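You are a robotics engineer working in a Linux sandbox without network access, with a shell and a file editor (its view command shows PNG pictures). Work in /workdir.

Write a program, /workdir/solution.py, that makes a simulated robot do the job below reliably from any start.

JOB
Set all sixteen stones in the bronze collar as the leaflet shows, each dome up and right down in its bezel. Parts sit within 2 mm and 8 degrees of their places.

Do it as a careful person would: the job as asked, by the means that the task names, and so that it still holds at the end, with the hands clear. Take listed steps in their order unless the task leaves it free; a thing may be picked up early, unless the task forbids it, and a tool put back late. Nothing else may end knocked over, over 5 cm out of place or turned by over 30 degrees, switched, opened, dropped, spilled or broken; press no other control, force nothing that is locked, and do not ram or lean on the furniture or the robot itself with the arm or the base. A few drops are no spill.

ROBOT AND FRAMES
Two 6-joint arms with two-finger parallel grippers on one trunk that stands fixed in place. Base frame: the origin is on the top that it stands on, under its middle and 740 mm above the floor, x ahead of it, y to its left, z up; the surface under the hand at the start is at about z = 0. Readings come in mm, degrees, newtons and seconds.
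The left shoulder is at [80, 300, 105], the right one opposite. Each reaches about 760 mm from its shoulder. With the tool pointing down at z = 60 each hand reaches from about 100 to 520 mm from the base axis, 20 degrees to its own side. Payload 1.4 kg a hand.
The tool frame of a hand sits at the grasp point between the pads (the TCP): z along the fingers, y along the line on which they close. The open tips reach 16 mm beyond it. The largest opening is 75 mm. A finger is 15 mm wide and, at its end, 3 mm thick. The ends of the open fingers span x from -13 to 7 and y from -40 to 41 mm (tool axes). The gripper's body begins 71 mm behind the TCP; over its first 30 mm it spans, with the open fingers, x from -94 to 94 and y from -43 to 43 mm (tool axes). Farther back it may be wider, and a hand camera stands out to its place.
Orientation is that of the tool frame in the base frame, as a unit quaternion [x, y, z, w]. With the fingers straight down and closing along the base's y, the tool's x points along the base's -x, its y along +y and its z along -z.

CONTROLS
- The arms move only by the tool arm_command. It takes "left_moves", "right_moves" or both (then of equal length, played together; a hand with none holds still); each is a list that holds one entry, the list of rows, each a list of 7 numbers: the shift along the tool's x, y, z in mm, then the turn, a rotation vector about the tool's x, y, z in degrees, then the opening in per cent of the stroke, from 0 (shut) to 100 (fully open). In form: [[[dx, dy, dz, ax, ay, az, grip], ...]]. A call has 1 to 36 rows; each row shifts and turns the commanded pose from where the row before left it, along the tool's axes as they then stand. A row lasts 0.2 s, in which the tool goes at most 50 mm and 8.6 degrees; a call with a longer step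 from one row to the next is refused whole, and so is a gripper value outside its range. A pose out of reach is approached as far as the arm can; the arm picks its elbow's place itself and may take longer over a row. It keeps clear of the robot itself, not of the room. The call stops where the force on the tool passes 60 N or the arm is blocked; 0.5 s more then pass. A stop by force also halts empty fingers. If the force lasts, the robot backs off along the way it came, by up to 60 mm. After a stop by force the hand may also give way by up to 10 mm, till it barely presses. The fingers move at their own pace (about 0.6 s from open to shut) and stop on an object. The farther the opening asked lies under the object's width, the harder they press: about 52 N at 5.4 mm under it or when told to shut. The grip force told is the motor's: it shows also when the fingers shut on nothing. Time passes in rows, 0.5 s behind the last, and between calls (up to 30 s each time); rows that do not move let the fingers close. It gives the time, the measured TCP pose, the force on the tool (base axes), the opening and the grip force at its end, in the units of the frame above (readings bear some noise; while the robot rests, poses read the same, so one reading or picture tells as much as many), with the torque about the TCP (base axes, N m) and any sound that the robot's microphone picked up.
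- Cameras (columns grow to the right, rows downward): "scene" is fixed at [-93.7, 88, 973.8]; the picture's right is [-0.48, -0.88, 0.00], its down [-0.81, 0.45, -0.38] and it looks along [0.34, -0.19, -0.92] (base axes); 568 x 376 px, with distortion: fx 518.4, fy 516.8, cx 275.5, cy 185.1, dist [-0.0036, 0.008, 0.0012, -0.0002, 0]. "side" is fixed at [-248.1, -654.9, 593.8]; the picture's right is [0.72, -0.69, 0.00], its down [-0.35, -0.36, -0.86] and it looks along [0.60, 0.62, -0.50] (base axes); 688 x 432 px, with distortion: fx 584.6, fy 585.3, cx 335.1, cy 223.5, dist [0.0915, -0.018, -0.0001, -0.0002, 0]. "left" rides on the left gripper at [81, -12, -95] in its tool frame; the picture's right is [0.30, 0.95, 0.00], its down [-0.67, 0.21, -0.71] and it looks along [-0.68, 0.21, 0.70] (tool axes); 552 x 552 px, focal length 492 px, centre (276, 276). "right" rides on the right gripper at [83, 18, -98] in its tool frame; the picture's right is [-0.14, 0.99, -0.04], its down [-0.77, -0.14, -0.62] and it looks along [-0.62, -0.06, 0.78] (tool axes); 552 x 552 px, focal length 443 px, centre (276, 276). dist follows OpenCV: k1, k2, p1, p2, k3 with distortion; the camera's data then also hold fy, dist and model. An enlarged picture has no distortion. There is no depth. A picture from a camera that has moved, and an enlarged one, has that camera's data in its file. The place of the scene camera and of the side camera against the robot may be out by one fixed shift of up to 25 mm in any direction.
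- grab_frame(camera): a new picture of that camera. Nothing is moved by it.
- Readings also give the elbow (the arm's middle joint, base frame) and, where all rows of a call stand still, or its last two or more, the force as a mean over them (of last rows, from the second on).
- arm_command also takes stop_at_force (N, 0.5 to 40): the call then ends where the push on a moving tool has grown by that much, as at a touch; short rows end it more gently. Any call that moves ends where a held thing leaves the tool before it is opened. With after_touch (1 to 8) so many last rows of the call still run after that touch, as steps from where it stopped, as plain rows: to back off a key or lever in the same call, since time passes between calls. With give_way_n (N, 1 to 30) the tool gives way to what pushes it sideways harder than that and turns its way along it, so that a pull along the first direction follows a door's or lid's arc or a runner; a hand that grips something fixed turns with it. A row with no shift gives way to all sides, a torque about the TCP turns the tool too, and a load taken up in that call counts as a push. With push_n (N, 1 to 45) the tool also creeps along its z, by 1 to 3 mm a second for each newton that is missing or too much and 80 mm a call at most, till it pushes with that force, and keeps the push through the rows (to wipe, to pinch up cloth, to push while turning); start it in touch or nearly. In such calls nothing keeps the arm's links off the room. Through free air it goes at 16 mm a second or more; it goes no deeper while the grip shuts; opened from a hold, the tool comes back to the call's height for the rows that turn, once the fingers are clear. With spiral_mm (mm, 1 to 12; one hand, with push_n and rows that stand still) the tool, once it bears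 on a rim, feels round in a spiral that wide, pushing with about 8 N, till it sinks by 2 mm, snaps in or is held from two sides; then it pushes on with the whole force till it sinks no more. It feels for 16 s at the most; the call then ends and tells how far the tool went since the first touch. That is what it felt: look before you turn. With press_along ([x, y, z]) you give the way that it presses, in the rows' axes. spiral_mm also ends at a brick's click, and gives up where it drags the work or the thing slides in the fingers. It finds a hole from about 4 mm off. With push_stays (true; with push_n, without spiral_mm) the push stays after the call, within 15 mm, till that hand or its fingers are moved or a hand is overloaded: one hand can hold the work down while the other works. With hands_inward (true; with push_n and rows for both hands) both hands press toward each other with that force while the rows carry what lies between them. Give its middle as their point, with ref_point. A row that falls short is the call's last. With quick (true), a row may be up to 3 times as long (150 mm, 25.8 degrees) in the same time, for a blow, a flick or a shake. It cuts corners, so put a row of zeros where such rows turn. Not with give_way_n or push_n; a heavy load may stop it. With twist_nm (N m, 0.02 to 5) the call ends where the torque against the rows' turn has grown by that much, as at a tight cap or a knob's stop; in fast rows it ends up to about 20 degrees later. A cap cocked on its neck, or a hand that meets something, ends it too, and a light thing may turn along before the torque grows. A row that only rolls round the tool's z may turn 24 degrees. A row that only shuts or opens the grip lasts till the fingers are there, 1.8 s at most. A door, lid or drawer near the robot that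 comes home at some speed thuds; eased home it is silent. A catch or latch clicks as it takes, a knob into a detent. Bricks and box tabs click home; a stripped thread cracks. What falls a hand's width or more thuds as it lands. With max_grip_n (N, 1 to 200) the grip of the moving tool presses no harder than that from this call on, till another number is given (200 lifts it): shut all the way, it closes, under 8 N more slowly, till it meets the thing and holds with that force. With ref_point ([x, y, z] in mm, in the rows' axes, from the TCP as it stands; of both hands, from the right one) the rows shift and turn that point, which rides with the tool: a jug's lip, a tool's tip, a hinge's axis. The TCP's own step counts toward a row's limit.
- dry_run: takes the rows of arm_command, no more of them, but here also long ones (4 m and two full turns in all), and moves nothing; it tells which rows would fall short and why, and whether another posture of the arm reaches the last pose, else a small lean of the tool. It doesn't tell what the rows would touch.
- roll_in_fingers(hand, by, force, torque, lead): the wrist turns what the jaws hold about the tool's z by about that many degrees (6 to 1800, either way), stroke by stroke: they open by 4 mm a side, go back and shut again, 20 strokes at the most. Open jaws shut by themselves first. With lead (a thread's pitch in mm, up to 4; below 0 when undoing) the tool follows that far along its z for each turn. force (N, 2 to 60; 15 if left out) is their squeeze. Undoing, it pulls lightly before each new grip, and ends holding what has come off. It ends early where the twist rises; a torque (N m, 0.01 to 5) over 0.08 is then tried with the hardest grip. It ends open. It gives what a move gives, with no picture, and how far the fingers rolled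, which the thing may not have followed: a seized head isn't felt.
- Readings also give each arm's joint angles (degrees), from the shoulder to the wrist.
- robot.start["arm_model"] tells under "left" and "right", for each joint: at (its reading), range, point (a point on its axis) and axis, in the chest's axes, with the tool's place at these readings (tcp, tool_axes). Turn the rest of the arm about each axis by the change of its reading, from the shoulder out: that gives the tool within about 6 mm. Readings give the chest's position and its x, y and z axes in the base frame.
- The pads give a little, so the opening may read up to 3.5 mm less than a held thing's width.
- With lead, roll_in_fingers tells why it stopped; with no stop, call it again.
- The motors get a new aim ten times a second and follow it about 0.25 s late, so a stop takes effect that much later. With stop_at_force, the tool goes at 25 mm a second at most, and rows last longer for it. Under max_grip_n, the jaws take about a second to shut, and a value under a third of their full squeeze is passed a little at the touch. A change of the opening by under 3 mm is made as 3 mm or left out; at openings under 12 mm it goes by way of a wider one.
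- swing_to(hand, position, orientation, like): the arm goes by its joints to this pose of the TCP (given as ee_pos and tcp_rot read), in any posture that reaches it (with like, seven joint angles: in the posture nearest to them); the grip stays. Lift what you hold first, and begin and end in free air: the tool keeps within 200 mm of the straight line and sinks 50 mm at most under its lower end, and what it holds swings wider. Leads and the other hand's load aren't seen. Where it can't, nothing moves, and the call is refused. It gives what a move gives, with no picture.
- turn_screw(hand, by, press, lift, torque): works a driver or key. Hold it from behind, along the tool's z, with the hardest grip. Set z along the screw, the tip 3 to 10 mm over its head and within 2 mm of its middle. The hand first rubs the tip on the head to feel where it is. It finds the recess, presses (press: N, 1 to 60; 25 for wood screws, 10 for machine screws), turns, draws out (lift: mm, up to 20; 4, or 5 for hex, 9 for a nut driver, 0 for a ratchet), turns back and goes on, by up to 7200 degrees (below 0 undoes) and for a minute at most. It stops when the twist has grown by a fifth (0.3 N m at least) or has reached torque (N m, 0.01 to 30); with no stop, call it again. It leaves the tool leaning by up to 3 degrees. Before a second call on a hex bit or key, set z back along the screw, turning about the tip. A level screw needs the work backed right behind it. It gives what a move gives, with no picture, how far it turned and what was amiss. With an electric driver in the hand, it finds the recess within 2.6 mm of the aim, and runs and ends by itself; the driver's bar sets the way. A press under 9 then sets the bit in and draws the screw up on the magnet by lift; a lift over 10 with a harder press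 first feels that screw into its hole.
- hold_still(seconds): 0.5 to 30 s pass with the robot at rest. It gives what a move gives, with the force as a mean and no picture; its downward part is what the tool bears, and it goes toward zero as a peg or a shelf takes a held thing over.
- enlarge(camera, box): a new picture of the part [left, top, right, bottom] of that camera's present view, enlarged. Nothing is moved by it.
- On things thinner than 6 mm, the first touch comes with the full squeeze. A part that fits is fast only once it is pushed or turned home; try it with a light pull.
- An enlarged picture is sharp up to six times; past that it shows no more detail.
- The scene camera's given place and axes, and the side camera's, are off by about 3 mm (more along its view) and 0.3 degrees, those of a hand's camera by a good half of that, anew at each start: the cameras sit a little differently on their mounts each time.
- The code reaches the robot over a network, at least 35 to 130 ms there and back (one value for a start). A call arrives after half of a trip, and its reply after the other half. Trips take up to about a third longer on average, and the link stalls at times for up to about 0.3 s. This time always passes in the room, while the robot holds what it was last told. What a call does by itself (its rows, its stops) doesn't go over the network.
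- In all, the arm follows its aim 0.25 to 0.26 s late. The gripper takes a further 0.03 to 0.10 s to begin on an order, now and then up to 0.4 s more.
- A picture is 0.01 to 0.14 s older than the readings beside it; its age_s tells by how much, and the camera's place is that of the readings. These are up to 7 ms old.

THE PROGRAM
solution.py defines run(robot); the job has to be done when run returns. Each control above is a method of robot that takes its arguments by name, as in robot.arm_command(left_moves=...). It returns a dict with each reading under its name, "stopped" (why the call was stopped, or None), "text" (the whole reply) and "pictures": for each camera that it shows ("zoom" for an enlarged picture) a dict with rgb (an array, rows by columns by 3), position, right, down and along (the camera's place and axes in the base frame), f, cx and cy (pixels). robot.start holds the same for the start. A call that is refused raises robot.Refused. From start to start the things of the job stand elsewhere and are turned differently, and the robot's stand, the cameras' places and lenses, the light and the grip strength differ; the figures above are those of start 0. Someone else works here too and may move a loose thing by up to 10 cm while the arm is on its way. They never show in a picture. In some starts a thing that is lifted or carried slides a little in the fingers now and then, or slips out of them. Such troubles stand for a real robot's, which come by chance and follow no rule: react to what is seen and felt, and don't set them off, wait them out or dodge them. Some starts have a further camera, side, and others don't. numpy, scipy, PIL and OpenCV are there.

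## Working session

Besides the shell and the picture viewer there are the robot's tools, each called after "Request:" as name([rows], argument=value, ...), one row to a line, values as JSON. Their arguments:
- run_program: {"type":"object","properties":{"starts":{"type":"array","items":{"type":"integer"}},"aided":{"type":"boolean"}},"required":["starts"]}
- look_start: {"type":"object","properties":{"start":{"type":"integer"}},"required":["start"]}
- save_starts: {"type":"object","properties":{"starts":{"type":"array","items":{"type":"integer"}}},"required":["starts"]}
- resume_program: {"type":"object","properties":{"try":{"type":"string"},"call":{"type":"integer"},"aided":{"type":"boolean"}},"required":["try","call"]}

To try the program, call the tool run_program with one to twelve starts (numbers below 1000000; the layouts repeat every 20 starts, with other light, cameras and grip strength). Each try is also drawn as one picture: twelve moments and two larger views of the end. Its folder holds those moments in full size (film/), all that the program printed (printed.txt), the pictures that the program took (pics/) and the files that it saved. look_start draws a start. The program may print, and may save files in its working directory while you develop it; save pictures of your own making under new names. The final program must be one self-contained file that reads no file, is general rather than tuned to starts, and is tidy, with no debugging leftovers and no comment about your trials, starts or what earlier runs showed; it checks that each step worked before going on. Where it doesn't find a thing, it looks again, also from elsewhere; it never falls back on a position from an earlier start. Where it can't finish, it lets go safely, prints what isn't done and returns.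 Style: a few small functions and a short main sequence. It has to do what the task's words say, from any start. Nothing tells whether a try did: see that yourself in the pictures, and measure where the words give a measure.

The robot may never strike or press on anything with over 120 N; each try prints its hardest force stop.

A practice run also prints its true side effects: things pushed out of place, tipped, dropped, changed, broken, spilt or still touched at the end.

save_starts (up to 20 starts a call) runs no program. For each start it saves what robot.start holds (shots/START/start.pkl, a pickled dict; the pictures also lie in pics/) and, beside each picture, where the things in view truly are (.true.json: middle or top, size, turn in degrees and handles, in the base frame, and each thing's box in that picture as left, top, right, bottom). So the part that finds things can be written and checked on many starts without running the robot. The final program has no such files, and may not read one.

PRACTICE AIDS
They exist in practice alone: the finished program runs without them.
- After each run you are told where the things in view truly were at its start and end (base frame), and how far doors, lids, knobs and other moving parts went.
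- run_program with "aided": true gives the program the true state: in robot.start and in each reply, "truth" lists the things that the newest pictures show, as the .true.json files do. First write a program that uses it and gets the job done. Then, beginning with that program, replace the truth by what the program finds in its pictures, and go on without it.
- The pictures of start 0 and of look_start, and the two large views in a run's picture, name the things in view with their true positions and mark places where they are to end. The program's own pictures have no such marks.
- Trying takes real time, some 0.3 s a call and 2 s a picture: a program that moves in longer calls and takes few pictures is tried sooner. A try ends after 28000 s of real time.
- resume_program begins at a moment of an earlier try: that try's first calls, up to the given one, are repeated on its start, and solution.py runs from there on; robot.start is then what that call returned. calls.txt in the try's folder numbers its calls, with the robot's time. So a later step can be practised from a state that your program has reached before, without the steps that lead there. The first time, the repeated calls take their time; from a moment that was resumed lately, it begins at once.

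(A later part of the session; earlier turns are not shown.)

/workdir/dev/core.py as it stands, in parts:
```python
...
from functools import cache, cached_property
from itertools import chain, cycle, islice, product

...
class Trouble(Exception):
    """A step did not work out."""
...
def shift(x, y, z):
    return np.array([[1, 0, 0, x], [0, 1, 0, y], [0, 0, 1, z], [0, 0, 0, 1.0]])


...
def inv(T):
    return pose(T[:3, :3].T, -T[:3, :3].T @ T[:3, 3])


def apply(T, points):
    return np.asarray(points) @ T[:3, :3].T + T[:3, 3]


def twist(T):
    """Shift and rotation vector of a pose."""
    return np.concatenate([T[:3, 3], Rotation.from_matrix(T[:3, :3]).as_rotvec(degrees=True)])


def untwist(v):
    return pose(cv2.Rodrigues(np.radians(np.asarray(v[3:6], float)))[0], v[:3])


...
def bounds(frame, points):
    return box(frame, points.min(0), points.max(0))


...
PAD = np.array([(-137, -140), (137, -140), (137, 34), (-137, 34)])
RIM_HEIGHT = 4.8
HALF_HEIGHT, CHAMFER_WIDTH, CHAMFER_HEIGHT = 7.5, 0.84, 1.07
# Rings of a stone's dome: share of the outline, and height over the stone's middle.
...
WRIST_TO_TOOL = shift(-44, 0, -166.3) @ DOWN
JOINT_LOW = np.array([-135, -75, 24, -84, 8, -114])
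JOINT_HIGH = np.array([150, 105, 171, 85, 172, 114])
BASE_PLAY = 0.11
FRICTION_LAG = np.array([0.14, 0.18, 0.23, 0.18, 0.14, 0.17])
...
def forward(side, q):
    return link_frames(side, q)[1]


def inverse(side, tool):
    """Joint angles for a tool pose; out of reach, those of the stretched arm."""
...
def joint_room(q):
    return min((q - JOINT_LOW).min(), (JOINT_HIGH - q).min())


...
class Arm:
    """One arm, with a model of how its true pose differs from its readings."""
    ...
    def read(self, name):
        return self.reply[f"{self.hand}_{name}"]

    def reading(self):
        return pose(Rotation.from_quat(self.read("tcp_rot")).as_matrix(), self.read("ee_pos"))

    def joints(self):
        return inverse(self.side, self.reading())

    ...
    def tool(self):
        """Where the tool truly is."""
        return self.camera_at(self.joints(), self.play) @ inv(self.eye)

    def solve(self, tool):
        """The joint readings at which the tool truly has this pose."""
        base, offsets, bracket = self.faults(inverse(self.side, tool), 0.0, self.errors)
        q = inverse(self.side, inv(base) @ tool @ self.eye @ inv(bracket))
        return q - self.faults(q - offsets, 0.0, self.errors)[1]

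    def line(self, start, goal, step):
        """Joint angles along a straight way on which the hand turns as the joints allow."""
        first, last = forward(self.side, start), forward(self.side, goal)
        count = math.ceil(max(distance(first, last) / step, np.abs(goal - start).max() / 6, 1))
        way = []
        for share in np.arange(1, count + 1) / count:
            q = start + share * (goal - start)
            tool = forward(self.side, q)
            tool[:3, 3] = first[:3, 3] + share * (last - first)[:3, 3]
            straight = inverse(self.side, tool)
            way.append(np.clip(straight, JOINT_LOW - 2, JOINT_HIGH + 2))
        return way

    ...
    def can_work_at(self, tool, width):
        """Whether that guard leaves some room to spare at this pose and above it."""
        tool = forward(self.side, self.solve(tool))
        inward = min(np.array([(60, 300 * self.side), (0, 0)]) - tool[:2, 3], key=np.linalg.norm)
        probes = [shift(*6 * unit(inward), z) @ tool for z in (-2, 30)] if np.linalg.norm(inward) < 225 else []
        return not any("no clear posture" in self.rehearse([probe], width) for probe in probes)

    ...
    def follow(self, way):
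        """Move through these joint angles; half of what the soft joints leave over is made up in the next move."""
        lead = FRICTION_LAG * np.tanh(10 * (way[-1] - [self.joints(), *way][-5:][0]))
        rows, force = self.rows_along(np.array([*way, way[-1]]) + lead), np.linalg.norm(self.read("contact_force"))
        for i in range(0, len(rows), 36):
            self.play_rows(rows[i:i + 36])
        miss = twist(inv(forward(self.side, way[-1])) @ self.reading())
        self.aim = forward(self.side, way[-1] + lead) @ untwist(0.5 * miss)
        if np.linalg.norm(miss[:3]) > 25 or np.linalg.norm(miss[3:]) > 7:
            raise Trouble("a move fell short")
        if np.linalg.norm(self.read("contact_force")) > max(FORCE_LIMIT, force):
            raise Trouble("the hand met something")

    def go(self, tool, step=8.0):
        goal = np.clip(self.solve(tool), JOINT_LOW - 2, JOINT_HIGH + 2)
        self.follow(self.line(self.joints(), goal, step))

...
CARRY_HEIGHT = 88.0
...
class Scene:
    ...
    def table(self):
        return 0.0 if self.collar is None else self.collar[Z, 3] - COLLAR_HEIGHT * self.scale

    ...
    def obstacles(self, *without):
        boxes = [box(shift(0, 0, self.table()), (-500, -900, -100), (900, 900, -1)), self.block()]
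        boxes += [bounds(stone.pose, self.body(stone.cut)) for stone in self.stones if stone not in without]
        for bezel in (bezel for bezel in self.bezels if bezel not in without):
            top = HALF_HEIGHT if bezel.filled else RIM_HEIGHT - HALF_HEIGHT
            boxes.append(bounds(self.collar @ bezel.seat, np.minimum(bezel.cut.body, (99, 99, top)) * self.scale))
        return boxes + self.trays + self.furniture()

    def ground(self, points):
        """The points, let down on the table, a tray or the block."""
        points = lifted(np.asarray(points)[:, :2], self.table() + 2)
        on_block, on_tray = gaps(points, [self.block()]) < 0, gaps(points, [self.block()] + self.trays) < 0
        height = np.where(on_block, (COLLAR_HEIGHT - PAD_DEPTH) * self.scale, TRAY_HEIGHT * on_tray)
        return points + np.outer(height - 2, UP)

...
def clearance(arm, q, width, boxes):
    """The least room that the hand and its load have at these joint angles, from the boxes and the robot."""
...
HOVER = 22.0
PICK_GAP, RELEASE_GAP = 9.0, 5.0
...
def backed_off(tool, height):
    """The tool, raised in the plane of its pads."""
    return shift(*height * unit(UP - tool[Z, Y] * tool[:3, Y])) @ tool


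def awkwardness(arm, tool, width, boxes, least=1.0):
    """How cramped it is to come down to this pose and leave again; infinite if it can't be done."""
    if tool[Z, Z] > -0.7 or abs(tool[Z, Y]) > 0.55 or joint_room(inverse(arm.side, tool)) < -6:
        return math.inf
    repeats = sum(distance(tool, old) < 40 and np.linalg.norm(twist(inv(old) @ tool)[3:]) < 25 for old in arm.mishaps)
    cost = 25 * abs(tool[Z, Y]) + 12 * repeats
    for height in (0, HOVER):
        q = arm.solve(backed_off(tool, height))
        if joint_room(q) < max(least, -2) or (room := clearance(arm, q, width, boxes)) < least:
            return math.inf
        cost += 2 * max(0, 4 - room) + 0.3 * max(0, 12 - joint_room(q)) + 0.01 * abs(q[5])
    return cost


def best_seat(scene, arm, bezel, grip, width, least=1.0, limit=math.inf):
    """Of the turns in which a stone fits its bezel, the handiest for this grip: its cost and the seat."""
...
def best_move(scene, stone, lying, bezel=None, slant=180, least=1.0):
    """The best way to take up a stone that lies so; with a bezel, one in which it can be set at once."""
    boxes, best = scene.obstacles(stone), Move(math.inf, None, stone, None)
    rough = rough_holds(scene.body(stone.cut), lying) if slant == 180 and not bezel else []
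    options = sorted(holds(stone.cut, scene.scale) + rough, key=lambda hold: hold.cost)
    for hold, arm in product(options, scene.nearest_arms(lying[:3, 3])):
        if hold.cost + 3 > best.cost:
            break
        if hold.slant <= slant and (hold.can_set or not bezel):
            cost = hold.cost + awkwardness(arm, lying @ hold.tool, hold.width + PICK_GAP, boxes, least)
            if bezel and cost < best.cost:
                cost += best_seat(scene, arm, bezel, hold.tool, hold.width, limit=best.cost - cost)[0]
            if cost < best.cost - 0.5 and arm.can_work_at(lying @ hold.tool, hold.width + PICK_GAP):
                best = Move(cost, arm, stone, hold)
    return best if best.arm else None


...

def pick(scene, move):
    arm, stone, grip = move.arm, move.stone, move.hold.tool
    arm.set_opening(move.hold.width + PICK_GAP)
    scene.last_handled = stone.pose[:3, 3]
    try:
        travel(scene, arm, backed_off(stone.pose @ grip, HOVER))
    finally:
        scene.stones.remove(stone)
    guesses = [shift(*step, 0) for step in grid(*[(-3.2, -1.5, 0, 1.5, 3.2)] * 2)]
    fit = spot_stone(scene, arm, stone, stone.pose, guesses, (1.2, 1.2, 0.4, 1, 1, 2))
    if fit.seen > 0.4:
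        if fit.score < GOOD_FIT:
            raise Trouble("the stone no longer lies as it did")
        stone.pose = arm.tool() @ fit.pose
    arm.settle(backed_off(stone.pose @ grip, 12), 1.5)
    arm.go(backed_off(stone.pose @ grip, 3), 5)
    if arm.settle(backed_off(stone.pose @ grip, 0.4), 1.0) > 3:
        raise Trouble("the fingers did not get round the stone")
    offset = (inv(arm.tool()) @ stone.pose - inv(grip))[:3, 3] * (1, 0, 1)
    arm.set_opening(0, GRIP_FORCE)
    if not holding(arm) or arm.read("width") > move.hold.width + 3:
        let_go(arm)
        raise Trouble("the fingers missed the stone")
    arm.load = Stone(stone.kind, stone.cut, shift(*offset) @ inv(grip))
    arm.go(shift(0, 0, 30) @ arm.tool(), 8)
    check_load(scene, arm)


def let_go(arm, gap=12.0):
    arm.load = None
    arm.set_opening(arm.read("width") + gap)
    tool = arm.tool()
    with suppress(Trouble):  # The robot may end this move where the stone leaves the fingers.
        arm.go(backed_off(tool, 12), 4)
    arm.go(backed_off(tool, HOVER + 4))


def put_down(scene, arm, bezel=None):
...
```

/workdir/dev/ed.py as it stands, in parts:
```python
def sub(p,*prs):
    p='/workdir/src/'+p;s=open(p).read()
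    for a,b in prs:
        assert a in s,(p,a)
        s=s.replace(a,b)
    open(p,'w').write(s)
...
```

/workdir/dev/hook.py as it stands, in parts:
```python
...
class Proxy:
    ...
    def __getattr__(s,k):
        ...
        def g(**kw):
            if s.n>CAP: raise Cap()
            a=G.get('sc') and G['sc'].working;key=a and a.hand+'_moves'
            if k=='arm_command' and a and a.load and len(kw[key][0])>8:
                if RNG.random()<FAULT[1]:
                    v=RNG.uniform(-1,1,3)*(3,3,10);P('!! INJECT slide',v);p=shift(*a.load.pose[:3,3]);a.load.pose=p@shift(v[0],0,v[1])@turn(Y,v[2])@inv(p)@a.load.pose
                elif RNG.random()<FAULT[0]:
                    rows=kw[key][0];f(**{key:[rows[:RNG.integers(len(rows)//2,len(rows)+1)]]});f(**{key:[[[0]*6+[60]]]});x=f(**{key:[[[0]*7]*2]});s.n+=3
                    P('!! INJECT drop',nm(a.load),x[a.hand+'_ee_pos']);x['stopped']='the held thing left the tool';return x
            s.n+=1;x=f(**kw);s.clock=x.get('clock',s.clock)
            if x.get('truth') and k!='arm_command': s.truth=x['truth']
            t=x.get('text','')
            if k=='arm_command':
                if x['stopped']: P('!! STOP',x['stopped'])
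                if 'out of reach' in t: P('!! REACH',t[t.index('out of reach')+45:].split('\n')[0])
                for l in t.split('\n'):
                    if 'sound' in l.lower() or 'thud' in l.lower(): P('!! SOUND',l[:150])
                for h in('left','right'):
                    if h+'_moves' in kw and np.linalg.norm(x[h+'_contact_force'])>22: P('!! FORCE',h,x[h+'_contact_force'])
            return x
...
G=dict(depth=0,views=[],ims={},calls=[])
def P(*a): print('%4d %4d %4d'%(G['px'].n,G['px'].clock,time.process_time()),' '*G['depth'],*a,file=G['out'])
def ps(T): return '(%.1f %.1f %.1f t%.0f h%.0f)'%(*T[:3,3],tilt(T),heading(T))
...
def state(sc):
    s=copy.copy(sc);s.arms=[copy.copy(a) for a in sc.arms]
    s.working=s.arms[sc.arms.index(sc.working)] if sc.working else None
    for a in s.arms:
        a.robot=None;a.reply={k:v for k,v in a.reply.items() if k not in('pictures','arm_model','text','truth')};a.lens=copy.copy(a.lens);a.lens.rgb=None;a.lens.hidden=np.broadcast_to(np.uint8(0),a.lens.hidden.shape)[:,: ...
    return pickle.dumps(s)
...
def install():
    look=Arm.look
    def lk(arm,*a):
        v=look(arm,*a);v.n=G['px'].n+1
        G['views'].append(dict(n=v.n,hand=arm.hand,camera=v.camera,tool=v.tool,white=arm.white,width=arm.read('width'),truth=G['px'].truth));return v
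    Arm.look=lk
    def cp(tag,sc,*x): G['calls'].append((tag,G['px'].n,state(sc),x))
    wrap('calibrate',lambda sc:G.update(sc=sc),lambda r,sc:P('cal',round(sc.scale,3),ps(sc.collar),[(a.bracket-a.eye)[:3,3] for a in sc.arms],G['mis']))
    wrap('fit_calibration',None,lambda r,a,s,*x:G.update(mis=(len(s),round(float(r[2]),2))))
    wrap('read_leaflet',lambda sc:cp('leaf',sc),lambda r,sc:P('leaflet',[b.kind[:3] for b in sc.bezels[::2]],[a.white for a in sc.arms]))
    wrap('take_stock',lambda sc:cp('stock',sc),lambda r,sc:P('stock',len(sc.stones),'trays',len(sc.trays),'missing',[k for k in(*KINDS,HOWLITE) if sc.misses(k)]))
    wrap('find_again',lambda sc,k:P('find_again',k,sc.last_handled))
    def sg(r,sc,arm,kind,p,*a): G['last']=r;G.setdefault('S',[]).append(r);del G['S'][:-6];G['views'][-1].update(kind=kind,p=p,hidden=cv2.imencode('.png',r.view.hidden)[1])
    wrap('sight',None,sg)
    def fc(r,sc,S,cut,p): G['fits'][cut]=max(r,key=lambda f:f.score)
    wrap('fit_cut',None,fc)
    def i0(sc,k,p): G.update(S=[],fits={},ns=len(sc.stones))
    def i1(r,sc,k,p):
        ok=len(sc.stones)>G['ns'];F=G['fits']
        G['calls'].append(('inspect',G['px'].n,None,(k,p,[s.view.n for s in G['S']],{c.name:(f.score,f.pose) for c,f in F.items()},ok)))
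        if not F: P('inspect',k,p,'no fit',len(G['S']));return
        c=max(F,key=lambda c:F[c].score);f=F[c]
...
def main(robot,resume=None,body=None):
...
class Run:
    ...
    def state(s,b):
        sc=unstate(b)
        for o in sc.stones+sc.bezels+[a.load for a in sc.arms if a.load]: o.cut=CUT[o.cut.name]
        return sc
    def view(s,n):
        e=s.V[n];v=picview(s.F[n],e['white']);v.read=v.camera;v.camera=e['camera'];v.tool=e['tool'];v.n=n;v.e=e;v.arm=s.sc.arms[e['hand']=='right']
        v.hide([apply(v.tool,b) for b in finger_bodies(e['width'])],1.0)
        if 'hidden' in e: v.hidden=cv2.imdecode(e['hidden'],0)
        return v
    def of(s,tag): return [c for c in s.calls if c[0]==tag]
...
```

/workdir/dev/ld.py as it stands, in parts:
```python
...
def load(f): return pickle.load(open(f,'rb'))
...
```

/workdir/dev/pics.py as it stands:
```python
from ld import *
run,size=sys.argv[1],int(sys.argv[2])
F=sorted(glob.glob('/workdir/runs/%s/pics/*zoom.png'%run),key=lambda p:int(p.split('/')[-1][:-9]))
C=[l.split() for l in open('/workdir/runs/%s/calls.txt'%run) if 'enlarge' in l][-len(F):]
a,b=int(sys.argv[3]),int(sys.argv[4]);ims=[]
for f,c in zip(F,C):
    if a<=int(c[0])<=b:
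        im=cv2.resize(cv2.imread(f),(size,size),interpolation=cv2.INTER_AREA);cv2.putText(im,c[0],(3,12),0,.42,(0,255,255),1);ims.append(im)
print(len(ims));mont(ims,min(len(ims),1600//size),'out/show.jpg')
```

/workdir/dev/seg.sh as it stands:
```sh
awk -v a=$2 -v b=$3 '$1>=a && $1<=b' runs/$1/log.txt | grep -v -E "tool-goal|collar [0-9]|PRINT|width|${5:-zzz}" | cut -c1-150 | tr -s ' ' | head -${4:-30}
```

View /workdir/out/show.jpg

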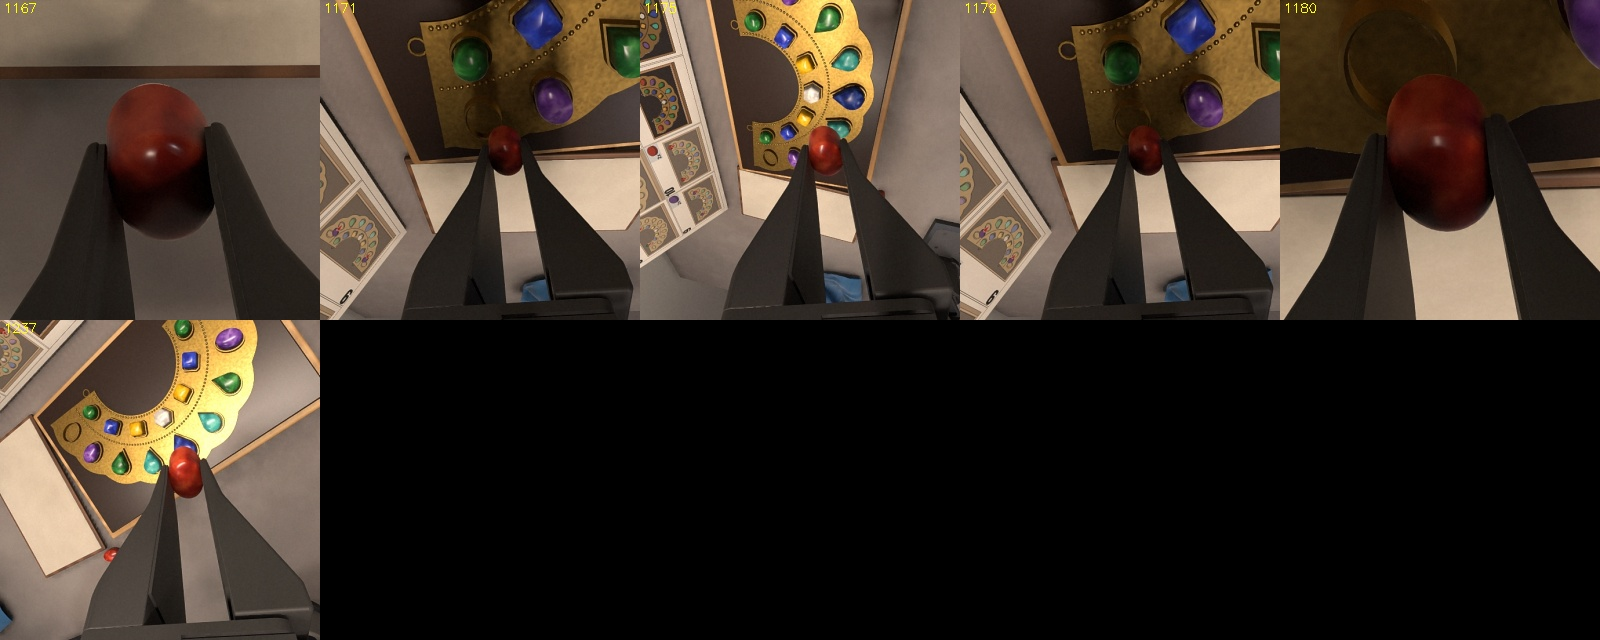

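```bash
cd /workdir && cat > dev/t51.py <<'E'
from hook import *
r=Run('028_start203')
for n in (1168,1172,1176,1180,1181,1238):
    v=r.view(n);a=v.arm;print(n,inverse(a.side,v.read@inv(a.bracket)),ps(v.tool),a.solve(v.tool))
v=r.view(1181);a=v.arm
g=shift(6.75,2.32,-10)@v.tool@untwist([0,0,0,-.5,1,-.1]);print(a.solve(g))
for c in r.of('put'):
    if 1190<c[1]<1240:
        s=r.state(c[2]);a=s.working;print(c[1],a.read('joint angles'),a.joints(),ps(a.reading()),ps(a.aim),a.read('contact_force'),[(ps(m),a.solve(m)) for m in a.mishaps])
print(a.errors)
E
python dev/t51.py; python - <<'E'
import pickle
d=pickle.load(open('/workdir/shots/0/start.pkl','rb'))
print(d['arm_model']['right'])
E
```

```text
1168 [ 5.71 24.5  90.69 51.44 86.04 -9.66] (434.3 -273.3 52.9 t170 h-164) [ 5.72 24.5  90.69 51.44 86.04 -9.66]
1172 [ 54.95  57.47  29.37  81.4   80.6  -41.24] (357.3 87.1 74.5 t170 h-83) [ 54.84  57.47  29.37  81.4   80.6  -41.24]
1176 [ 59.76   5.33  78.72  83.56  95.73 -45.45] (256.6 -80.7 215.7 t168 h-75) [ 59.65   5.33  78.72  83.56  95.73 -45.45]
1180 [ 54.49  57.4   29.88  80.76  80.52 -41.66] (359.8 87.1 73.0 t169 h-83) [ 54.6   57.4   29.88  80.76  80.52 -41.66]
1181 [ 54.49  57.4   29.88  80.76  80.52 -41.66] (359.8 87.1 73.0 t169 h-83) [ 54.6   57.4   29.88  80.76  80.52 -41.66]
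1238 [ 80.86   0.53  94.29  79.14 119.05 -72.93] (227.5 -56.6 210.9 t149 h-30) [ 80.75   0.53  94.29  79.14 119.05 -72.93]
[ 54.28  66.88  13.52  88.75  80.8  -42.22]
1197 [79.3, 6.2, 0.0, 86.8, 87.4, 115.5, -74.3] [ 79.32   6.17  86.82  87.45 115.53 -74.28] (220.4 -42.6 208.9 t154 h-28) (220.2 -43.9 209.8 t152 h-29) [0.4, 2.4, 1.2] [('(372.0 96.6 55.7 t169 h-83)', array([ 54.36,  64.5 ,  20.12,  82.84,  81.  , -42.13]))]
1237 [80.9, 0.5, 0.0, 94.3, 79.1, 119.1, -73.0] [ 80.85   0.53  94.25  79.07 119.11 -72.99] (220.7 -42.2 209.3 t150 h-31) (220.4 -42.7 210.0 t150 h-32) [0.1, 1.9, 1.0] [('(372.0 96.6 55.7 t169 h-83)', array([ 54.36,  64.5 ,  20.12,  82.84,  81.  , -42.13])), ('(227.5 -52.8 210.3 t152 h-25)', array([ 79.21,   7.04,  86.08,  87.53, 115.18, -74.72]))]
[ 0.65  2.18 -1.87 -0.3  -0.54 -1.54  0.09  0.24  3.65  1.82 -1.56  0.19  0.13  0.27  1.38  0.19  0.03  0.05  0.02]
{'at': [0.44, 25.91, 0.0, 73.71, 81.43, 89.65, 0.51], 'range': [[-148.0, 173.0], [-88.0, 118.0], [0.0, 0.0], [2.0, 175.0], [-88.0, 88.0], [2.0, 178.0], [-118.0, 118.0]], 'point': [[60.0, -300.0, -40.9], [80.0, -299.8, 0.0], [80.0, -299.8, 0.0], [195.3, -298.9, 237.5], [446.9, -297.0, 255.7], [485.1, -296.7, 181.0], [444.9, -296.8, 146.4]], 'axis': [[0.0, 0.0, 1.0], [-0.0077, 1.0, 0.0], [0.0, 0.0, 0.0], [-0.0077, 1.0, 0.0], [-0.0077, 1.0, 0.0], [-0.9998, -0.0077, 0.0183], [-0.0184, 0.006, -0.9998]], 'slides': [False, False, False, False, False, False, False], 'tcp': [398.5, -296.0, 16.3], 'tool_axes': [[-0.9998, 0.0012, 0.0184], [0.0013, 1.0, 0.006], [-0.0184, 0.006, -0.9998]]}
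```

```bash
cd /workdir && cat > dev/t52.py <<'E'
from hook import *
import re
for f in sorted(glob.glob('runs/02[2-8]_*/log.txt')):
    L=open(f).read().split('\n')
    for i,l in enumerate(L):
        if 'TROUBLE pick the fingers' in l:
            r=Run(f.split('/')[1]);n=int(l.split()[0])
            sp=[c for c in r.of('spot') if c[1]<=n][-1];v=r.V[sp[1]];T=v['tool']@sp[3][3]
            c=[c for c in r.calls if c[1]>=n and c[2]][0];s=r.state(c[2]);a=s.arms[v['hand']=='right'];m=a.mishaps[-1]
            pk=[x for x in L[:i] if ' pick ' in x and 'slant' in x][-1]
            print(f.split('/')[1],n,l.split('fingers')[1][:8],pk[18:],'\n    stone in tool',(inv(m)@T)[:3,3].round(1),'q',a.solve(m).round(0),'tip over ground %.1f'%(apply(m,[(-5,0,16),(7,0,16)])[:,2].min()-s.ground([T[:3,3]])[0,2]),'stone h %.1f'%(T[2,3]-s.ground([T[:3,3]])[0,2]))
E
python dev/t52.py; sh dev/seg.sh 028_start212 1280 1530 14 | cut -c1-170
```

```text
024_start51 718  did not ick left malac-cabo (191.4 -166.9 7.9 t90 h163) slant 70 w 15 cost 90/81 
    stone in tool [ 1.4 -1.8 18. ] q [ 70.  45.  64.  57.  73. -32.] tip over ground 7.7 stone h 7.9
024_start51 865  did not ick left malac-cabo (191.5 -166.3 7.2 t89 h152) slant 75 w 15 cost 104/86 
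    stone in tool [ 2.6 -1.2 18.2] q [ 72.  50.  55.  65.  78. -31.] tip over ground 8.5 stone h 7.5
026_start62 1340  did not ick right malac-drop (383.7 104.6 14.0 t1 h41) slant 20 w 18 cost 38/35 
    stone in tool [-1.6  3.6 20.1] q [ 50.  57.  41.  72.  77. -54.] tip over ground 9.0 stone h 7.9
026_start63 1054  did not ick left lapis-larg (350.5 303.4 2.4 t1 h77) slant 0 w 36 cost 39/31 
    stone in tool [-2.6  4.5 15.2] q [-11.   9. 121.  51.  89. 100.] tip over ground 7.1 stone h 7.9
026_start69 1843  did not ick right ameth-oval (283.8 -143.1 35.8 t94 h53) slant 90 w 14 cost 109/95 
    stone in tool [ 9.4  5.2 12. ] q [ 20. -20. 147.  16.  60. -28.] tip over ground 8.9 stone h 10.1
026_start69 1893  did not ick right ameth-oval (290.1 -140.4 35.5 t93 h56) slant 90 w 14 cost 121/95 
    stone in tool [ 6.9  1.2 14.2] q [ 21. -18. 145.  19.  62. -28.] tip over ground 8.8 stone h 10.2
028_start203 830  did not ick left lapis-larg (351.8 304.4 3.2 t1 h77) slant 0 w 36 cost 36/31 
    stone in tool [-1.8  4.  15.8] q [-11.   9. 121.  51.  89. 100.] tip over ground 8.7 stone h 9.0
028_start209 916  did not ick left lapis-squa (409.9 -151.5 3.5 t90 h132) slant 55 w 13 cost 66/62 
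    stone in tool [ 3.5 -0.6 17. ] q [ 48.  58.  46.  52.  66. -41.] tip over ground 6.0 stone h 7.2
028_start209 964  did not ick left lapis-squa (409.9 -151.7 3.6 t90 h-97) slant 55 w 13 cost 77/62 
    stone in tool [ 3.3 -0.7 17.4] q [ 48.  57.  47.  50.  65. -41.] tip over ground 6.0 stone h 7.0
1285 1672 158 seated carne-oval 0.64 fl 0.57 seen 0.70 [-0.2 0. 0.1 0.1 -0.1 0.4]
1285 1672 158 == advance 15 carne-oval
1285 1672 158 pick left carne-oval (520.8 222.7 9.0 t1 h-65) slant 0 w 17 cost 18/12
1293 1689 158 spot lying 0.07 seen 1.00 [10. 2.3 35.8] d [-0.2 -0.6 -0. ] [ 0. -0. 0.]
1293 1689 158 !! TROUBLE pick the stone no longer lies as it did
1293 1689 158 recover
1309 1706 159 collar stays
1309 1706 159 == advance 15 carne-oval
1309 1706 159 find_again carnelian [520.83 222.73 9.03]
1513 1706 162 !! TROUBLE inspect there is no free way for the hand
1513 1706 162 recover
1514 1735 162 !! REACH n: row 1 (row 1: joint 4 at its end (1 is at the shoulder); short by 12.0 mm and 3.0 degrees)
1518 1738 162 collar stays
1518 1738 162 == advance 15 carne-oval
```

```bash
cd /workdir && cat > dev/t53.py <<'E'
from hook import *
r=Run('028_start212')
for c in r.calls:
    if 1280<c[1]<1530 and c[2]:
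        s=r.state(c[2])
        for a in s.arms: print(c[1],a.hand,a is s.working,a.read('joint angles'),inverse(a.side,a.aim),ps(a.reading()),a.read('contact_force'),a.read('width'))
for n in r.V:
    if 1290<n<1525: v=r.view(n);a=v.arm;print(n,a.hand,inverse(a.side,v.read@inv(a.bracket)))
E
python dev/t53.py; sed -n '1286,1312p' runs/028_start212/calls.txt | tr '\n' ';'; grep -n carne runs/028_start212/log.txt | grep -v seated | cut -c1-140
```

```text
1285 left False [-26.8, -14.5, 0.0, 106.6, 67.2, 90.3, -0.4] [-27.   -14.79 106.71  67.49  90.54  -0.29] (277.8 411.5 171.3 t159 h-154) [-3.1, -0.5, -3.3] 75.0
1285 right True [76.4, 31.7, 0.0, 74.7, 75.6, 89.0, -100.9] [  76.25   31.37   74.58   75.74   88.87 -101.02] (196.0 89.4 77.2 t178 h-3) [0.3, 0.0, -1.4] 45.3
1309 left True [74.4, -1.3, 0.0, 82.0, 86.8, 114.1, -54.3] [ 76.14  -3.31  87.46  83.21 117.38 -52.86] (228.5 70.3 256.3 t153 h57) [-0.3, 0.4, -1.2] 75.0
1309 right False [-32.4, -14.8, 0.0, 107.9, 74.0, 89.4, -1.5] [-32.58 -14.64 107.46  74.01  89.43  -1.19] (238.7 -412.5 163.2 t167 h149) [-2.4, 3.6, -5.0] 45.3
1518 left True [77.8, -5.1, 0.0, 93.1, 80.3, 120.6, -51.4] [ 77.8   -5.32  93.26  79.7  120.59 -51.44] (225.4 77.3 235.4 t147 h58) [1.2, -2.0, 2.4] 75.0
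1518 right False [-32.4, -14.8, 0.0, 107.9, 74.0, 89.4, -1.5] [-32.58 -14.64 107.46  74.01  89.43  -1.19] (238.7 -412.5 163.2 t167 h149) [-2.4, 3.6, -5.0] 45.3
1294 left [ 9.12 61.79 28.99 80.08 89.01 30.66]
1310 left [ 74.39  -1.36  82.05  86.79 114.13 -54.27]
1519 left [ 77.77  -5.06  93.11  80.34 120.65 -51.38]
1524 left [-2.02 45.4  55.45 73.63 66.98 56.05]
1286 1674.5 s arm_command;1287 1674.7 s dry_run;1288 1682.6 s arm_command;1289 1684.6 s arm_command;1290 1684.7 s dry_run;1291 1688.5 s arm_command;1292 1689.7 s hold_still;1293 1689.8 s enlarge;1294 1690.9 s arm_command;1295 1692.5 s arm_command;1296 1692.7 s dry_run;1297 1692.8 s dry_run;1298 1692.9 s dry_run;1299 1693.1 s dry_run;1300 1693.2 s dry_run;1301 1693.3 s dry_run;1302 1693.5 s dry_run;1303 1693.6 s dry_run;1304 1693.8 s dry_run;1305 1701.6 s arm_command;1306 1704.2 s arm_command;1307 1705.6 s arm_command;1308 1706.7 s hold_still;1309 1706.8 s enlarge;1310 1707.5 s dry_run;1311 1707.6 s dry_run;1312 1707.7 s dry_run;3: 317  423   37   inspect carne no 1 oval (436.9 191.7 8.2 t108 h120) h8.7 d9 [0.21]
4: 331  448   41   inspect carne OK 3 oval (395.3 -317.6 18.0 t0 h77) h18.5 d15 [0.86]
23: 578  914  138  stock 15 trays 2 missing ['carnelian']
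244:1195 1567  152  == advance 14 carne-oval
245:1195 1567  152   find_again carnelian [381.98  29.34  42.32]
246:1208 1586  154    inspect carne no 3 oval (383.1 30.8 42.3 t20 h49) h42.9 d4 [0.35]
247:1240 1624  157    inspect carne OK 3 oval (520.8 222.7 9.0 t1 h-65) h9.6 d12 [0.81]
248:1244 1624  157   pick right carne-oval (395.3 -317.6 18.0 t0 h77) slant 0 w 17 cost 15/12
262:1285 1672  158  == advance 15 carne-oval
263:1285 1672  158   pick left carne-oval (520.8 222.7 9.0 t1 h-65) slant 0 w 17 cost 18/12
266:1293 1689  158  PRINT carnelian oval: the stone no longer lies as it did
269:1309 1706  159  == advance 15 carne-oval
270:1309 1706  159   find_again carnelian [520.83 222.73   9.03]
272:1513 1706  162  PRINT carnelian oval: there is no free way for the hand
276:1518 1738  162  == advance 15 carne-oval
277:1518 1738  162   find_again carnelian [520.83 222.73   9.03]
278:1531 1761  164    inspect carne OK 3 oval (533.8 216.0 12.8 t0 h-67) h13.3 d16 [0.52]
279:1531 1761  164   pick left carne-oval (533.8 216.0 12.8 t0 h-67) slant 20 w 26 cost 45/41
```

```bash
cd /workdir && python - <<'E'
s=open('dev/hook.py').read()
s=s.replace("""            t=x.get('text','')
""","""            t=x.get('text','')
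            if G.get('verbose') and k in('arm_command','dry_run'): P('TEXT',k,repr(t[:420]))
""")
s=s.replace("""    Arm.look=lk
""","""    Arm.look=lk
    fol=Arm.follow
    def fl(arm,way):
        try: fol(arm,way)
        finally:
            m=twist(inv(forward(arm.side,way[-1]))@arm.reading())
            if np.linalg.norm(m[:3])>9 or np.linalg.norm(m[3:])>2.5 or G.get('verbose'): P('!! MISS',m.round(1),way[-1].round(0),len(way),'lo',np.min(way,0).round(0),'hi',np.max(way,0).round(0),arm.read('contact_force'))
    Arm.follow=fl
""")
open('dev/hook.py','w').write(s)
E
cat > solution.py <<'E'
import sys
sys.path.insert(0,'/workdir/dev')
import hook
def run(robot):
    hook.CAP=1316;hook.G['verbose']=1
    hook.main(robot,resume=('028_start212',1285))
E
```

```text
(no output)
```

Request:
resume_program(try="028_start212", call=1285)

```text
start 212: the program ran to its end; ended at 1708 s after 32 calls; force stops 0; side effects: none; picture: runs/029_start212/film.png
truly, at the start (base frame, mm): collar setting block middle [292.0, 29.0, 16.0], turned -11.0 degrees; carnelian oval middle [389.0, -333.0, 13.0], turned -106.0 degrees; amethyst oval middle [257.0, -210.0, 13.0], turned -73.0 degrees; malachite drop middle [359.0, -328.0, 13.0], turned -166.0 degrees; turquoise drop middle [410.0, -279.0, 4.0], turned -42.0 degrees; large lapis drop middle [419.0, 231.0, 13.0], turned 56.0 degrees; turquoise drop middle [200.0, -178.0, 13.0], turned -74.0 degrees; malachite drop middle [275.0, 298.0, 13.0], turned 14.0 degrees; amethyst oval middle [258.0, 219.0, 13.0], turned 49.0 degrees; carnelian oval middle [460.0, 173.0, 10.0], turned 88.0 degrees; malachite cabochon middle [208.0, -225.0, 13.0], turned 14.0 degrees; lapis square middle [381.0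, 193.0, 13.0], turned -83.0 degrees; amber square middle [247.0, 179.0, 13.0], turned -144.0 degrees; howlite hexagon middle [254.0, -279.0, 13.0], turned 45.0 degrees; amber square middle [208.0, -287.0, 13.0], turned 177.0 degrees; lapis square middle [398.0, 301.0, 4.0], turned -101.0 degrees
truly, at the end (base frame, mm): collar setting block middle [292.0, 29.0, 16.0], turned -11.0 degrees; carnelian oval middle [190.0, 93.0, 38.0], turned 85.0 degrees; amethyst oval middle [194.0, 53.0, 38.0], turned -74.0 degrees; malachite drop middle [362.0, -12.0, 38.0], turned 32.0 degrees; turquoise drop middle [323.0, -27.0, 38.0], turned 10.0 degrees; large lapis drop middle [282.0, -27.0, 38.0], turned -11.0 degrees; turquoise drop middle [243.0, -12.0, 38.0], turned -30.0 degrees; malachite drop middle [213.0, 16.0, 38.0], turned -53.0 degrees; amethyst oval middle [392.0, 15.0, 38.0], turned 53.0 degrees; carnelian oval middle [548.0, 196.0, 4.0], turned 112.0 degrees; malachite cabochon middle [371.0, 60.0, 38.0], turned -69.0 degrees; lapis square middle [238.0, 53.0, 38.0], turned -65.0 degrees; amber square middle [259.0, 27.0, 38.0], turned 142.0 degrees; howlite hexagon middle [289.0, 13.0, 38.0], turned -11.0 degrees; amber square middle [323.0, 15.0, 38.0], turned -163.0 degrees; lapis square middle [352.0, 32.0, 38.0], turned -47.0 degrees
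CAP
```

```bash
cd /workdir && cp bak/solution_027.py solution.py; cut -c1-330 runs/029_start212/log.txt | head -40
```

```text
1285 1673    0  cal 1.074 (288.8 95.2 33.0 t0 h-8) [array([ 3.35,  0.32, -3.03]), array([-0.18,  1.37, -2.21])] 0
1285 1673    0  leaflet ['how', 'amb', 'lap', 'mal', 'tur', 'mal', 'ame', 'car'] [array([1.15, 0.97, 0.89], dtype=float32), array([1.18, 0.96, 0.86], dtype=float32)]
1285 1673    0  stock 1 trays 2 missing []
1285 1673    0  == advance 15 carne-oval
1285 1673    0   pick left carne-oval (520.8 222.7 9.0 t1 h-65) slant 0 w 17 cost 18/12
1286 1674    0    TEXT arm_command 'clock: 1674.5\nleft_ee_pos: [276.8, 411.5, 171.3]\nleft_tcp_rot: [-0.229, 0.957, 0.045, 0.173]\nleft_contact_force: [0.7, 0.9, 1.3]\nleft_mean force: [1.35, 0.28, 0.97]\nleft_wrist_torque: [0.02, 0.02, -0.02]\nleft_width: 26.4\nleft_finger_force: 0.0\nleft_joint angles: [-27.0, -14.6, 0.0, 106
1287 1674    0    TEXT dry_run 'every row is in reach'
1288 1682    1    TEXT arm_command 'clock: 1682.6\nleft_ee_pos: [276.8, 411.5, 171.3]\nleft_tcp_rot: [-0.229, 0.957, 0.045, 0.173]\nleft_contact_force: [1.3, 0.9, 0.8]\nleft_wrist_torque: [0.0, 0.02, 0.03]\nleft_width: 26.4\nleft_finger_force: 0.0\nleft_joint angles: [-27.0, -14.6, 0.0, 106.6, 67.4, 90.3, -0.3]\nleft_elbow: [19.
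1289 1684    1    TEXT arm_command 'clock: 1684.6\nleft_ee_pos: [276.8, 411.6, 171.3]\nleft_tcp_rot: [-0.229, 0.957, 0.045, 0.173]\nleft_contact_force: [0.5, 0.7, 1.3]\nleft_wrist_torque: [0.01, 0.0, -0.03]\nleft_width: 26.4\nleft_finger_force: 0.0\nleft_joint angles: [-27.1, -14.6, 0.0, 106.6, 67.4, 90.3, -0.3]\nleft_elbow: [19
1289 1684    1    !! MISS [ 0.2  1.1  1.3 -0.3  0.  -0.3] [-33. -15. 108.  74.  90.  -1.] 21 lo [-33. -22.  80.  68.  89. -92.] hi [ 75.  27. 118.  76.  92.  -1.] [-3.2, 2.6, -3.6]
1290 1684    1    TEXT dry_run 'every row is in reach'
1291 1688    1    TEXT arm_command 'clock: 1688.5\nleft_ee_pos: [548.2, 195.7, 43.7]\nleft_tcp_rot: [-0.186, 0.979, -0.035, 0.071]\nleft_contact_force: [-10.4, 1.4, -2.9]\nleft_wrist_torque: [0.01, -0.29, -0.05]\nleft_width: 26.4\nleft_finger_force: 0.0\nleft_joint angles: [9.2, 61.6, 0.0, 29.3, 80.1, 89.0, 30.7]\nleft_elbow: [3
1291 1688    1    !! MISS [-6.9 -2.8 -0.   1.  -2.  -0.1] [ 9. 63. 26. 84. 89. 31.] 15 lo [-23. -12.  26.  60.  89.   4.] hi [  9.  63. 106.  84.  92.  31.] [-10.4, 1.4, -2.9]
1293 1689    1    spot lying 0.07 seen 1.00 [ 9.3  2.2 36.4] d [-0.3 -0.6 -0. ] [-0. -0.  0.]
1293 1689    1    !! TROUBLE pick the stone no longer lies as it did
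1293 1689    1  PRINT carnelian oval: the stone no longer lies as it did
1293 1689    1  recover
1294 1690    1   TEXT arm_command 'clock: 1690.9\nleft_ee_pos: [551.5, 197.5, 41.2]\nleft_tcp_rot: [-0.189, 0.979, -0.036, 0.074]\nleft_contact_force: [7.0, -0.3, 0.2]\nleft_wrist_torque: [-0.01, -0.15, 0.03]\nleft_width: 26.4\nleft_finger_force: 0.0\nleft_joint angles: [8.9, 62.4, 0.0, 28.3, 79.9, 89.0, 30.8]\nleft_elbow: [310.
1294 1690    1   !! MISS [-2.7 -0.1  3.2  0.2 -0.3 -0.2] [ 9. 62. 29. 80. 89. 31.] 1 lo [ 9. 62. 29. 80. 89. 31.] hi [ 9. 62. 29. 80. 89. 31.] [7.0, -0.3, 0.2]
1295 1692    1   TEXT arm_command 'clock: 1692.5\nleft_ee_pos: [563.4, 191.0, 39.2]\nleft_tcp_rot: [-0.185, 0.978, -0.048, 0.089]\nleft_contact_force: [0.5, 0.4, 1.1]\nleft_wrist_torque: [-0.14, -0.79, -0.03]\nleft_width: 26.4\nleft_finger_force: 0.1\nleft_joint angles: [9.2, 65.5, 0.0, 22.8, 80.1, 88.3, 30.8]\nleft_elbow: [317.
1295 1692    1   !! MISS [-23.9 -19.6 -15.7   5.   -7.    0.4] [ 9. 68. 22. 87. 89. 31.] 4 lo [ 9. 64. 22. 81. 89. 31.] hi [ 9. 68. 27. 87. 89. 31.] [0.5, 0.4, 1.1]
1296 1692    1    TEXT dry_run 'left hand would fall short: row 2 (row 2: joint 4 at its end (1 is at the shoulder); short by 13.0 mm and 0.0 degrees; another posture of the arm reaches the last pose)'
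1297 1692    1    TEXT dry_run 'left hand would fall short: row 3, 4 (row 3: joint 4 at its end (1 is at the shoulder); short by 25.0 mm and 1.0 degrees; another posture of the arm reaches the last pose)'
1298 1692    1    TEXT dry_run 'every row is in reach'
1299 1700    1    TEXT arm_command 'clock: 1700.8\nleft_ee_pos: [293.3, 196.1, 244.5]\nleft_tcp_rot: [0.807, 0.543, 0.189, 0.133]\nleft_contact_force: [1.7, 0.0, 3.2]\nleft_wrist_torque: [-0.07, 0.07, 0.0]\nleft_width: 26.4\nleft_finger_force: 0.0\nleft_joint angles: [44.9, -16.6, 0.0, 97.7, 78.9, 108.1, -70.5]\nleft_elbow: [21.
1300 1703    1    TEXT arm_command 'clock: 1703.2\nleft_ee_pos: [229.8, 70.5, 256.3]\nleft_tcp_rot: [0.866, 0.442, 0.191, 0.14]\nleft_contact_force: [0.9, 2.4, -3.6]\nleft_wrist_torque: [-0.15, -0.02, -0.04]\nleft_width: 26.4\nleft_finger_force: 0.1\nleft_joint angles: [74.4, -1.1, 0.0, 82.0, 86.9, 114.7, -54.2]\nleft_elbow: [64
1300 1703    1    !! MISS [  4.1  14.1 -14.9   4.5  -2.8  -0.1] [ 78.  -5.  93.  79. 120. -52.] 44 lo [  9. -26.  23.  60.  88. -83.] hi [ 78.  64. 113.  85. 120.  37.] [0.9, 2.4, -3.6]
1301 1704    1    TEXT arm_command 'clock: 1704.7\nleft_ee_pos: [229.0, 70.2, 256.1]\nleft_tcp_rot: [0.865, 0.441, 0.192, 0.14]\nleft_contact_force: [0.2, 1.1, -1.1]\nleft_mean force: [0.62, 1.14, -1.32]\nleft_wrist_torque: [-0.14, -0.05, -0.03]\nleft_width: 75.0\nleft_finger_force: 0.0\nleft_joint angles: [74.6, -1.1, 0.0, 82.0
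1303 1705    1   collar stays
1303 1705    1  == advance 15 carne-oval
1303 1705    1   find_again carnelian [520.83 222.73   9.03]
1304 1705    1     TEXT dry_run 'left hand would fall short: row 1, 2, 3, 4 (row 1: joint 4 at its end (1 is at the shoulder); short by 16.0 mm and 10.0 degrees; another posture of the arm reaches the last pose)'
1305 1705    1     TEXT dry_run 'left hand would fall short: row 1, 2, 3 (row 1: joint 4 at its end (1 is at the shoulder); short by 14.0 mm and 2.0 degrees; another posture of the arm reaches the last pose)'
1306 1705    1     TEXT dry_run 'left hand would fall short: row 1, 2, 3, 4, 5, 6, 7, 8, 9, 10, 11, 12, 13, 14, 15, 16 (row 1: joint 4 at its end (1 is at the shoulder); short by 14.0 mm and 2.0 degrees; another posture of the arm reaches the last pose)'
1307 1705    1     TEXT dry_run 'left hand would fall short: row 1, 2, 3, 4, 5, 6, 7, 8, 9, 10, 11, 12, 13, 14, 15, 16, 17, 18, 19, 20 (row 1: joint 4 at its end (1 is at the shoulder); short by 14.0 mm and 2.0 degrees; another posture of the arm reaches the last pose)'
1308 1705    1     TEXT dry_run 'left hand would fall short: row 1, 2, 3, 11, 12, 13, 14, 15, 16, 17, 18, 19 (row 1: joint 4 at its end (1 is at the shoulder); short by 14.0 mm and 2.0 degrees; another posture of the arm reaches the last pose)'
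1309 1705    1     TEXT dry_run 'left hand would fall short: row 1 (row 1: joint 4 at its end (1 is at the shoulder); short by 14.0 mm and 2.0 degrees; another posture of the arm reaches the last pose)'
1310 1705    1     TEXT dry_run 'left hand would fall short: row 1 (row 1: joint 4 at its end (1 is at the shoulder); short by 36.0 mm and 2.0 degrees; another posture of the arm reaches the last pose)'
1311 1705    1     TEXT dry_run 'left hand would fall short: row 1 (row 1: joint 4 at its end (1 is at the shoulder); short by 14.0 mm and 2.0 degrees; another posture of the arm reaches the last pose)'
1312 1705    1     TEXT dry_run 'left hand would fall short: row 1 (row 1: joint 4 at its end (1 is at the shoulder); short by 24.0 mm and 3.0 degrees; another posture of the arm reaches the last pose)'
```

```bash
cd /workdir && python - <<'E'
import sys
sys.path.insert(0,'dev')
from ed import *
sub('p0_geometry.py',("from itertools import chain, cycle, islice, product","from itertools import chain, cycle, islice, product, takewhile"))
sub('p1_shapes.py',("RIM_HEIGHT = 4.8\n","RIM_HEIGHT, RIM_WIDTH = 4.8, 1.5\n"))
sub('p3_arm.py',("""JOINT_LOW = np.array([-135, -75, 24, -84, 8, -114])
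JOINT_HIGH = np.array([150, 105, 171, 85, 172, 114])
""","""# The ranges within which moves are planned, and how far a correction may go beyond them.
JOINT_LOW = np.array([-135, -75, 39, -84, 8, -114])
JOINT_HIGH = np.array([150, 105, 171, 84, 172, 114])
JOINT_SLACK = np.array([3, 3, 12, 3, 3, 3])
GREATEST_LAG = np.array([6, 6, 6, 1.5, 1.5, 1.5])
"""),("""            straight = inverse(self.side, tool)
            way.append(np.clip(straight, JOINT_LOW - 2, JOINT_HIGH + 2))
""","""            way.append(np.clip(inverse(self.side, tool), np.minimum(q, JOINT_LOW - 2), np.maximum(q, JOINT_HIGH + 2)))
"""),("untwist(0.5 * miss)","untwist(0.5 * np.clip(miss, -GREATEST_LAG, GREATEST_LAG))"),
("""        goal = np.clip(self.solve(tool), JOINT_LOW - 2, JOINT_HIGH + 2)
""","""        goal = self.solve(tool)
        if np.any(goal < JOINT_LOW - JOINT_SLACK) or np.any(goal > JOINT_HIGH + JOINT_SLACK):
            raise Trouble("a pose is out of reach")
"""))
sub('p5_scene.py',("""            top = HALF_HEIGHT if bezel.filled else RIM_HEIGHT - HALF_HEIGHT
            boxes.append(bounds(self.collar @ bezel.seat, np.minimum(bezel.cut.body, (99, 99, top)) * self.scale))
""","""            body = bezel.cut.body
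            rim = np.minimum(body + RIM_WIDTH * np.sign(body), (np.inf, np.inf, RIM_HEIGHT - HALF_HEIGHT))
            boxes.append(bounds(self.collar @ bezel.seat, (body if bezel.filled else rim) * self.scale))
"""))
sub('p9a_plan.py',("""        cost += 2 * max(0, 4 - room) + 0.3 * max(0, 12 - joint_room(q)) + 0.01 * abs(q[5])
""","""        cost += 2 * max(0, 4 - room) + 0.3 * max(0, 11 - joint_room(q)) + 0.3 * max(0, 62 - q[2]) + 0.01 * abs(q[5])
"""),("max(least, -2) or (room","max(least, -1.5) or (room"),
("""            cost = hold.cost + awkwardness(arm, lying @ hold.tool, hold.width + PICK_GAP, boxes, least)
            if bezel and cost < best.cost:
                cost += best_seat(scene, arm, bezel, hold.tool, hold.width, limit=best.cost - cost)[0]
            if cost < best.cost - 0.5 and arm.can_work_at(lying @ hold.tool, hold.width + PICK_GAP):
""","""            tool = lying @ hold.tool
            cost = hold.cost + awkwardness(arm, tool, hold.width + PICK_GAP, boxes, least)
            if cost >= best.cost or clearance(arm, arm.solve(tool), hold.width, boxes) < min(least + 2, 0):
                continue
            if bezel:
                cost += best_seat(scene, arm, bezel, hold.tool, hold.width, limit=best.cost - cost)[0]
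            if cost < best.cost - 0.5 and arm.can_work_at(tool, hold.width + PICK_GAP):
"""))
sub('p9b_handle.py',("""    with suppress(Trouble):
        arm.go(arm.tool())
        for _ in range(int((scene.table() + CARRY_HEIGHT - arm.tool()[Z, 3]) / 14)):
            arm.go(backed_off(arm.tool(), 14))
""","""    with suppress(Trouble):
        arm.go(arm.tool())
        lift(arm, arm.tool(), scene.table() + CARRY_HEIGHT - arm.tool()[Z, 3])
"""),("""def pick(scene, move):
""","""def lift(arm, tool, height):
    \"\"\"Rise from this pose by the height, or as far as the joints allow.\"\"\"
    higher = (backed_off(tool, step) for step in np.arange(2, height + 1, 2))
    arm.go([tool, *takewhile(lambda above: joint_room(arm.solve(above)) > -2, higher)][-1])


def pick(scene, move):
"""),("    arm.go(shift(0, 0, 30) @ arm.tool(), 8)\n","    lift(arm, arm.tool(), 30)\n"),
("    arm.go(backed_off(tool, HOVER + 4))\n","    lift(arm, tool, HOVER + 4)\n"))
E
sh build.sh; awk 'length>120' dev/core.py; python dev/pics.py 027_start209 133 400 762
```

```text
83
```

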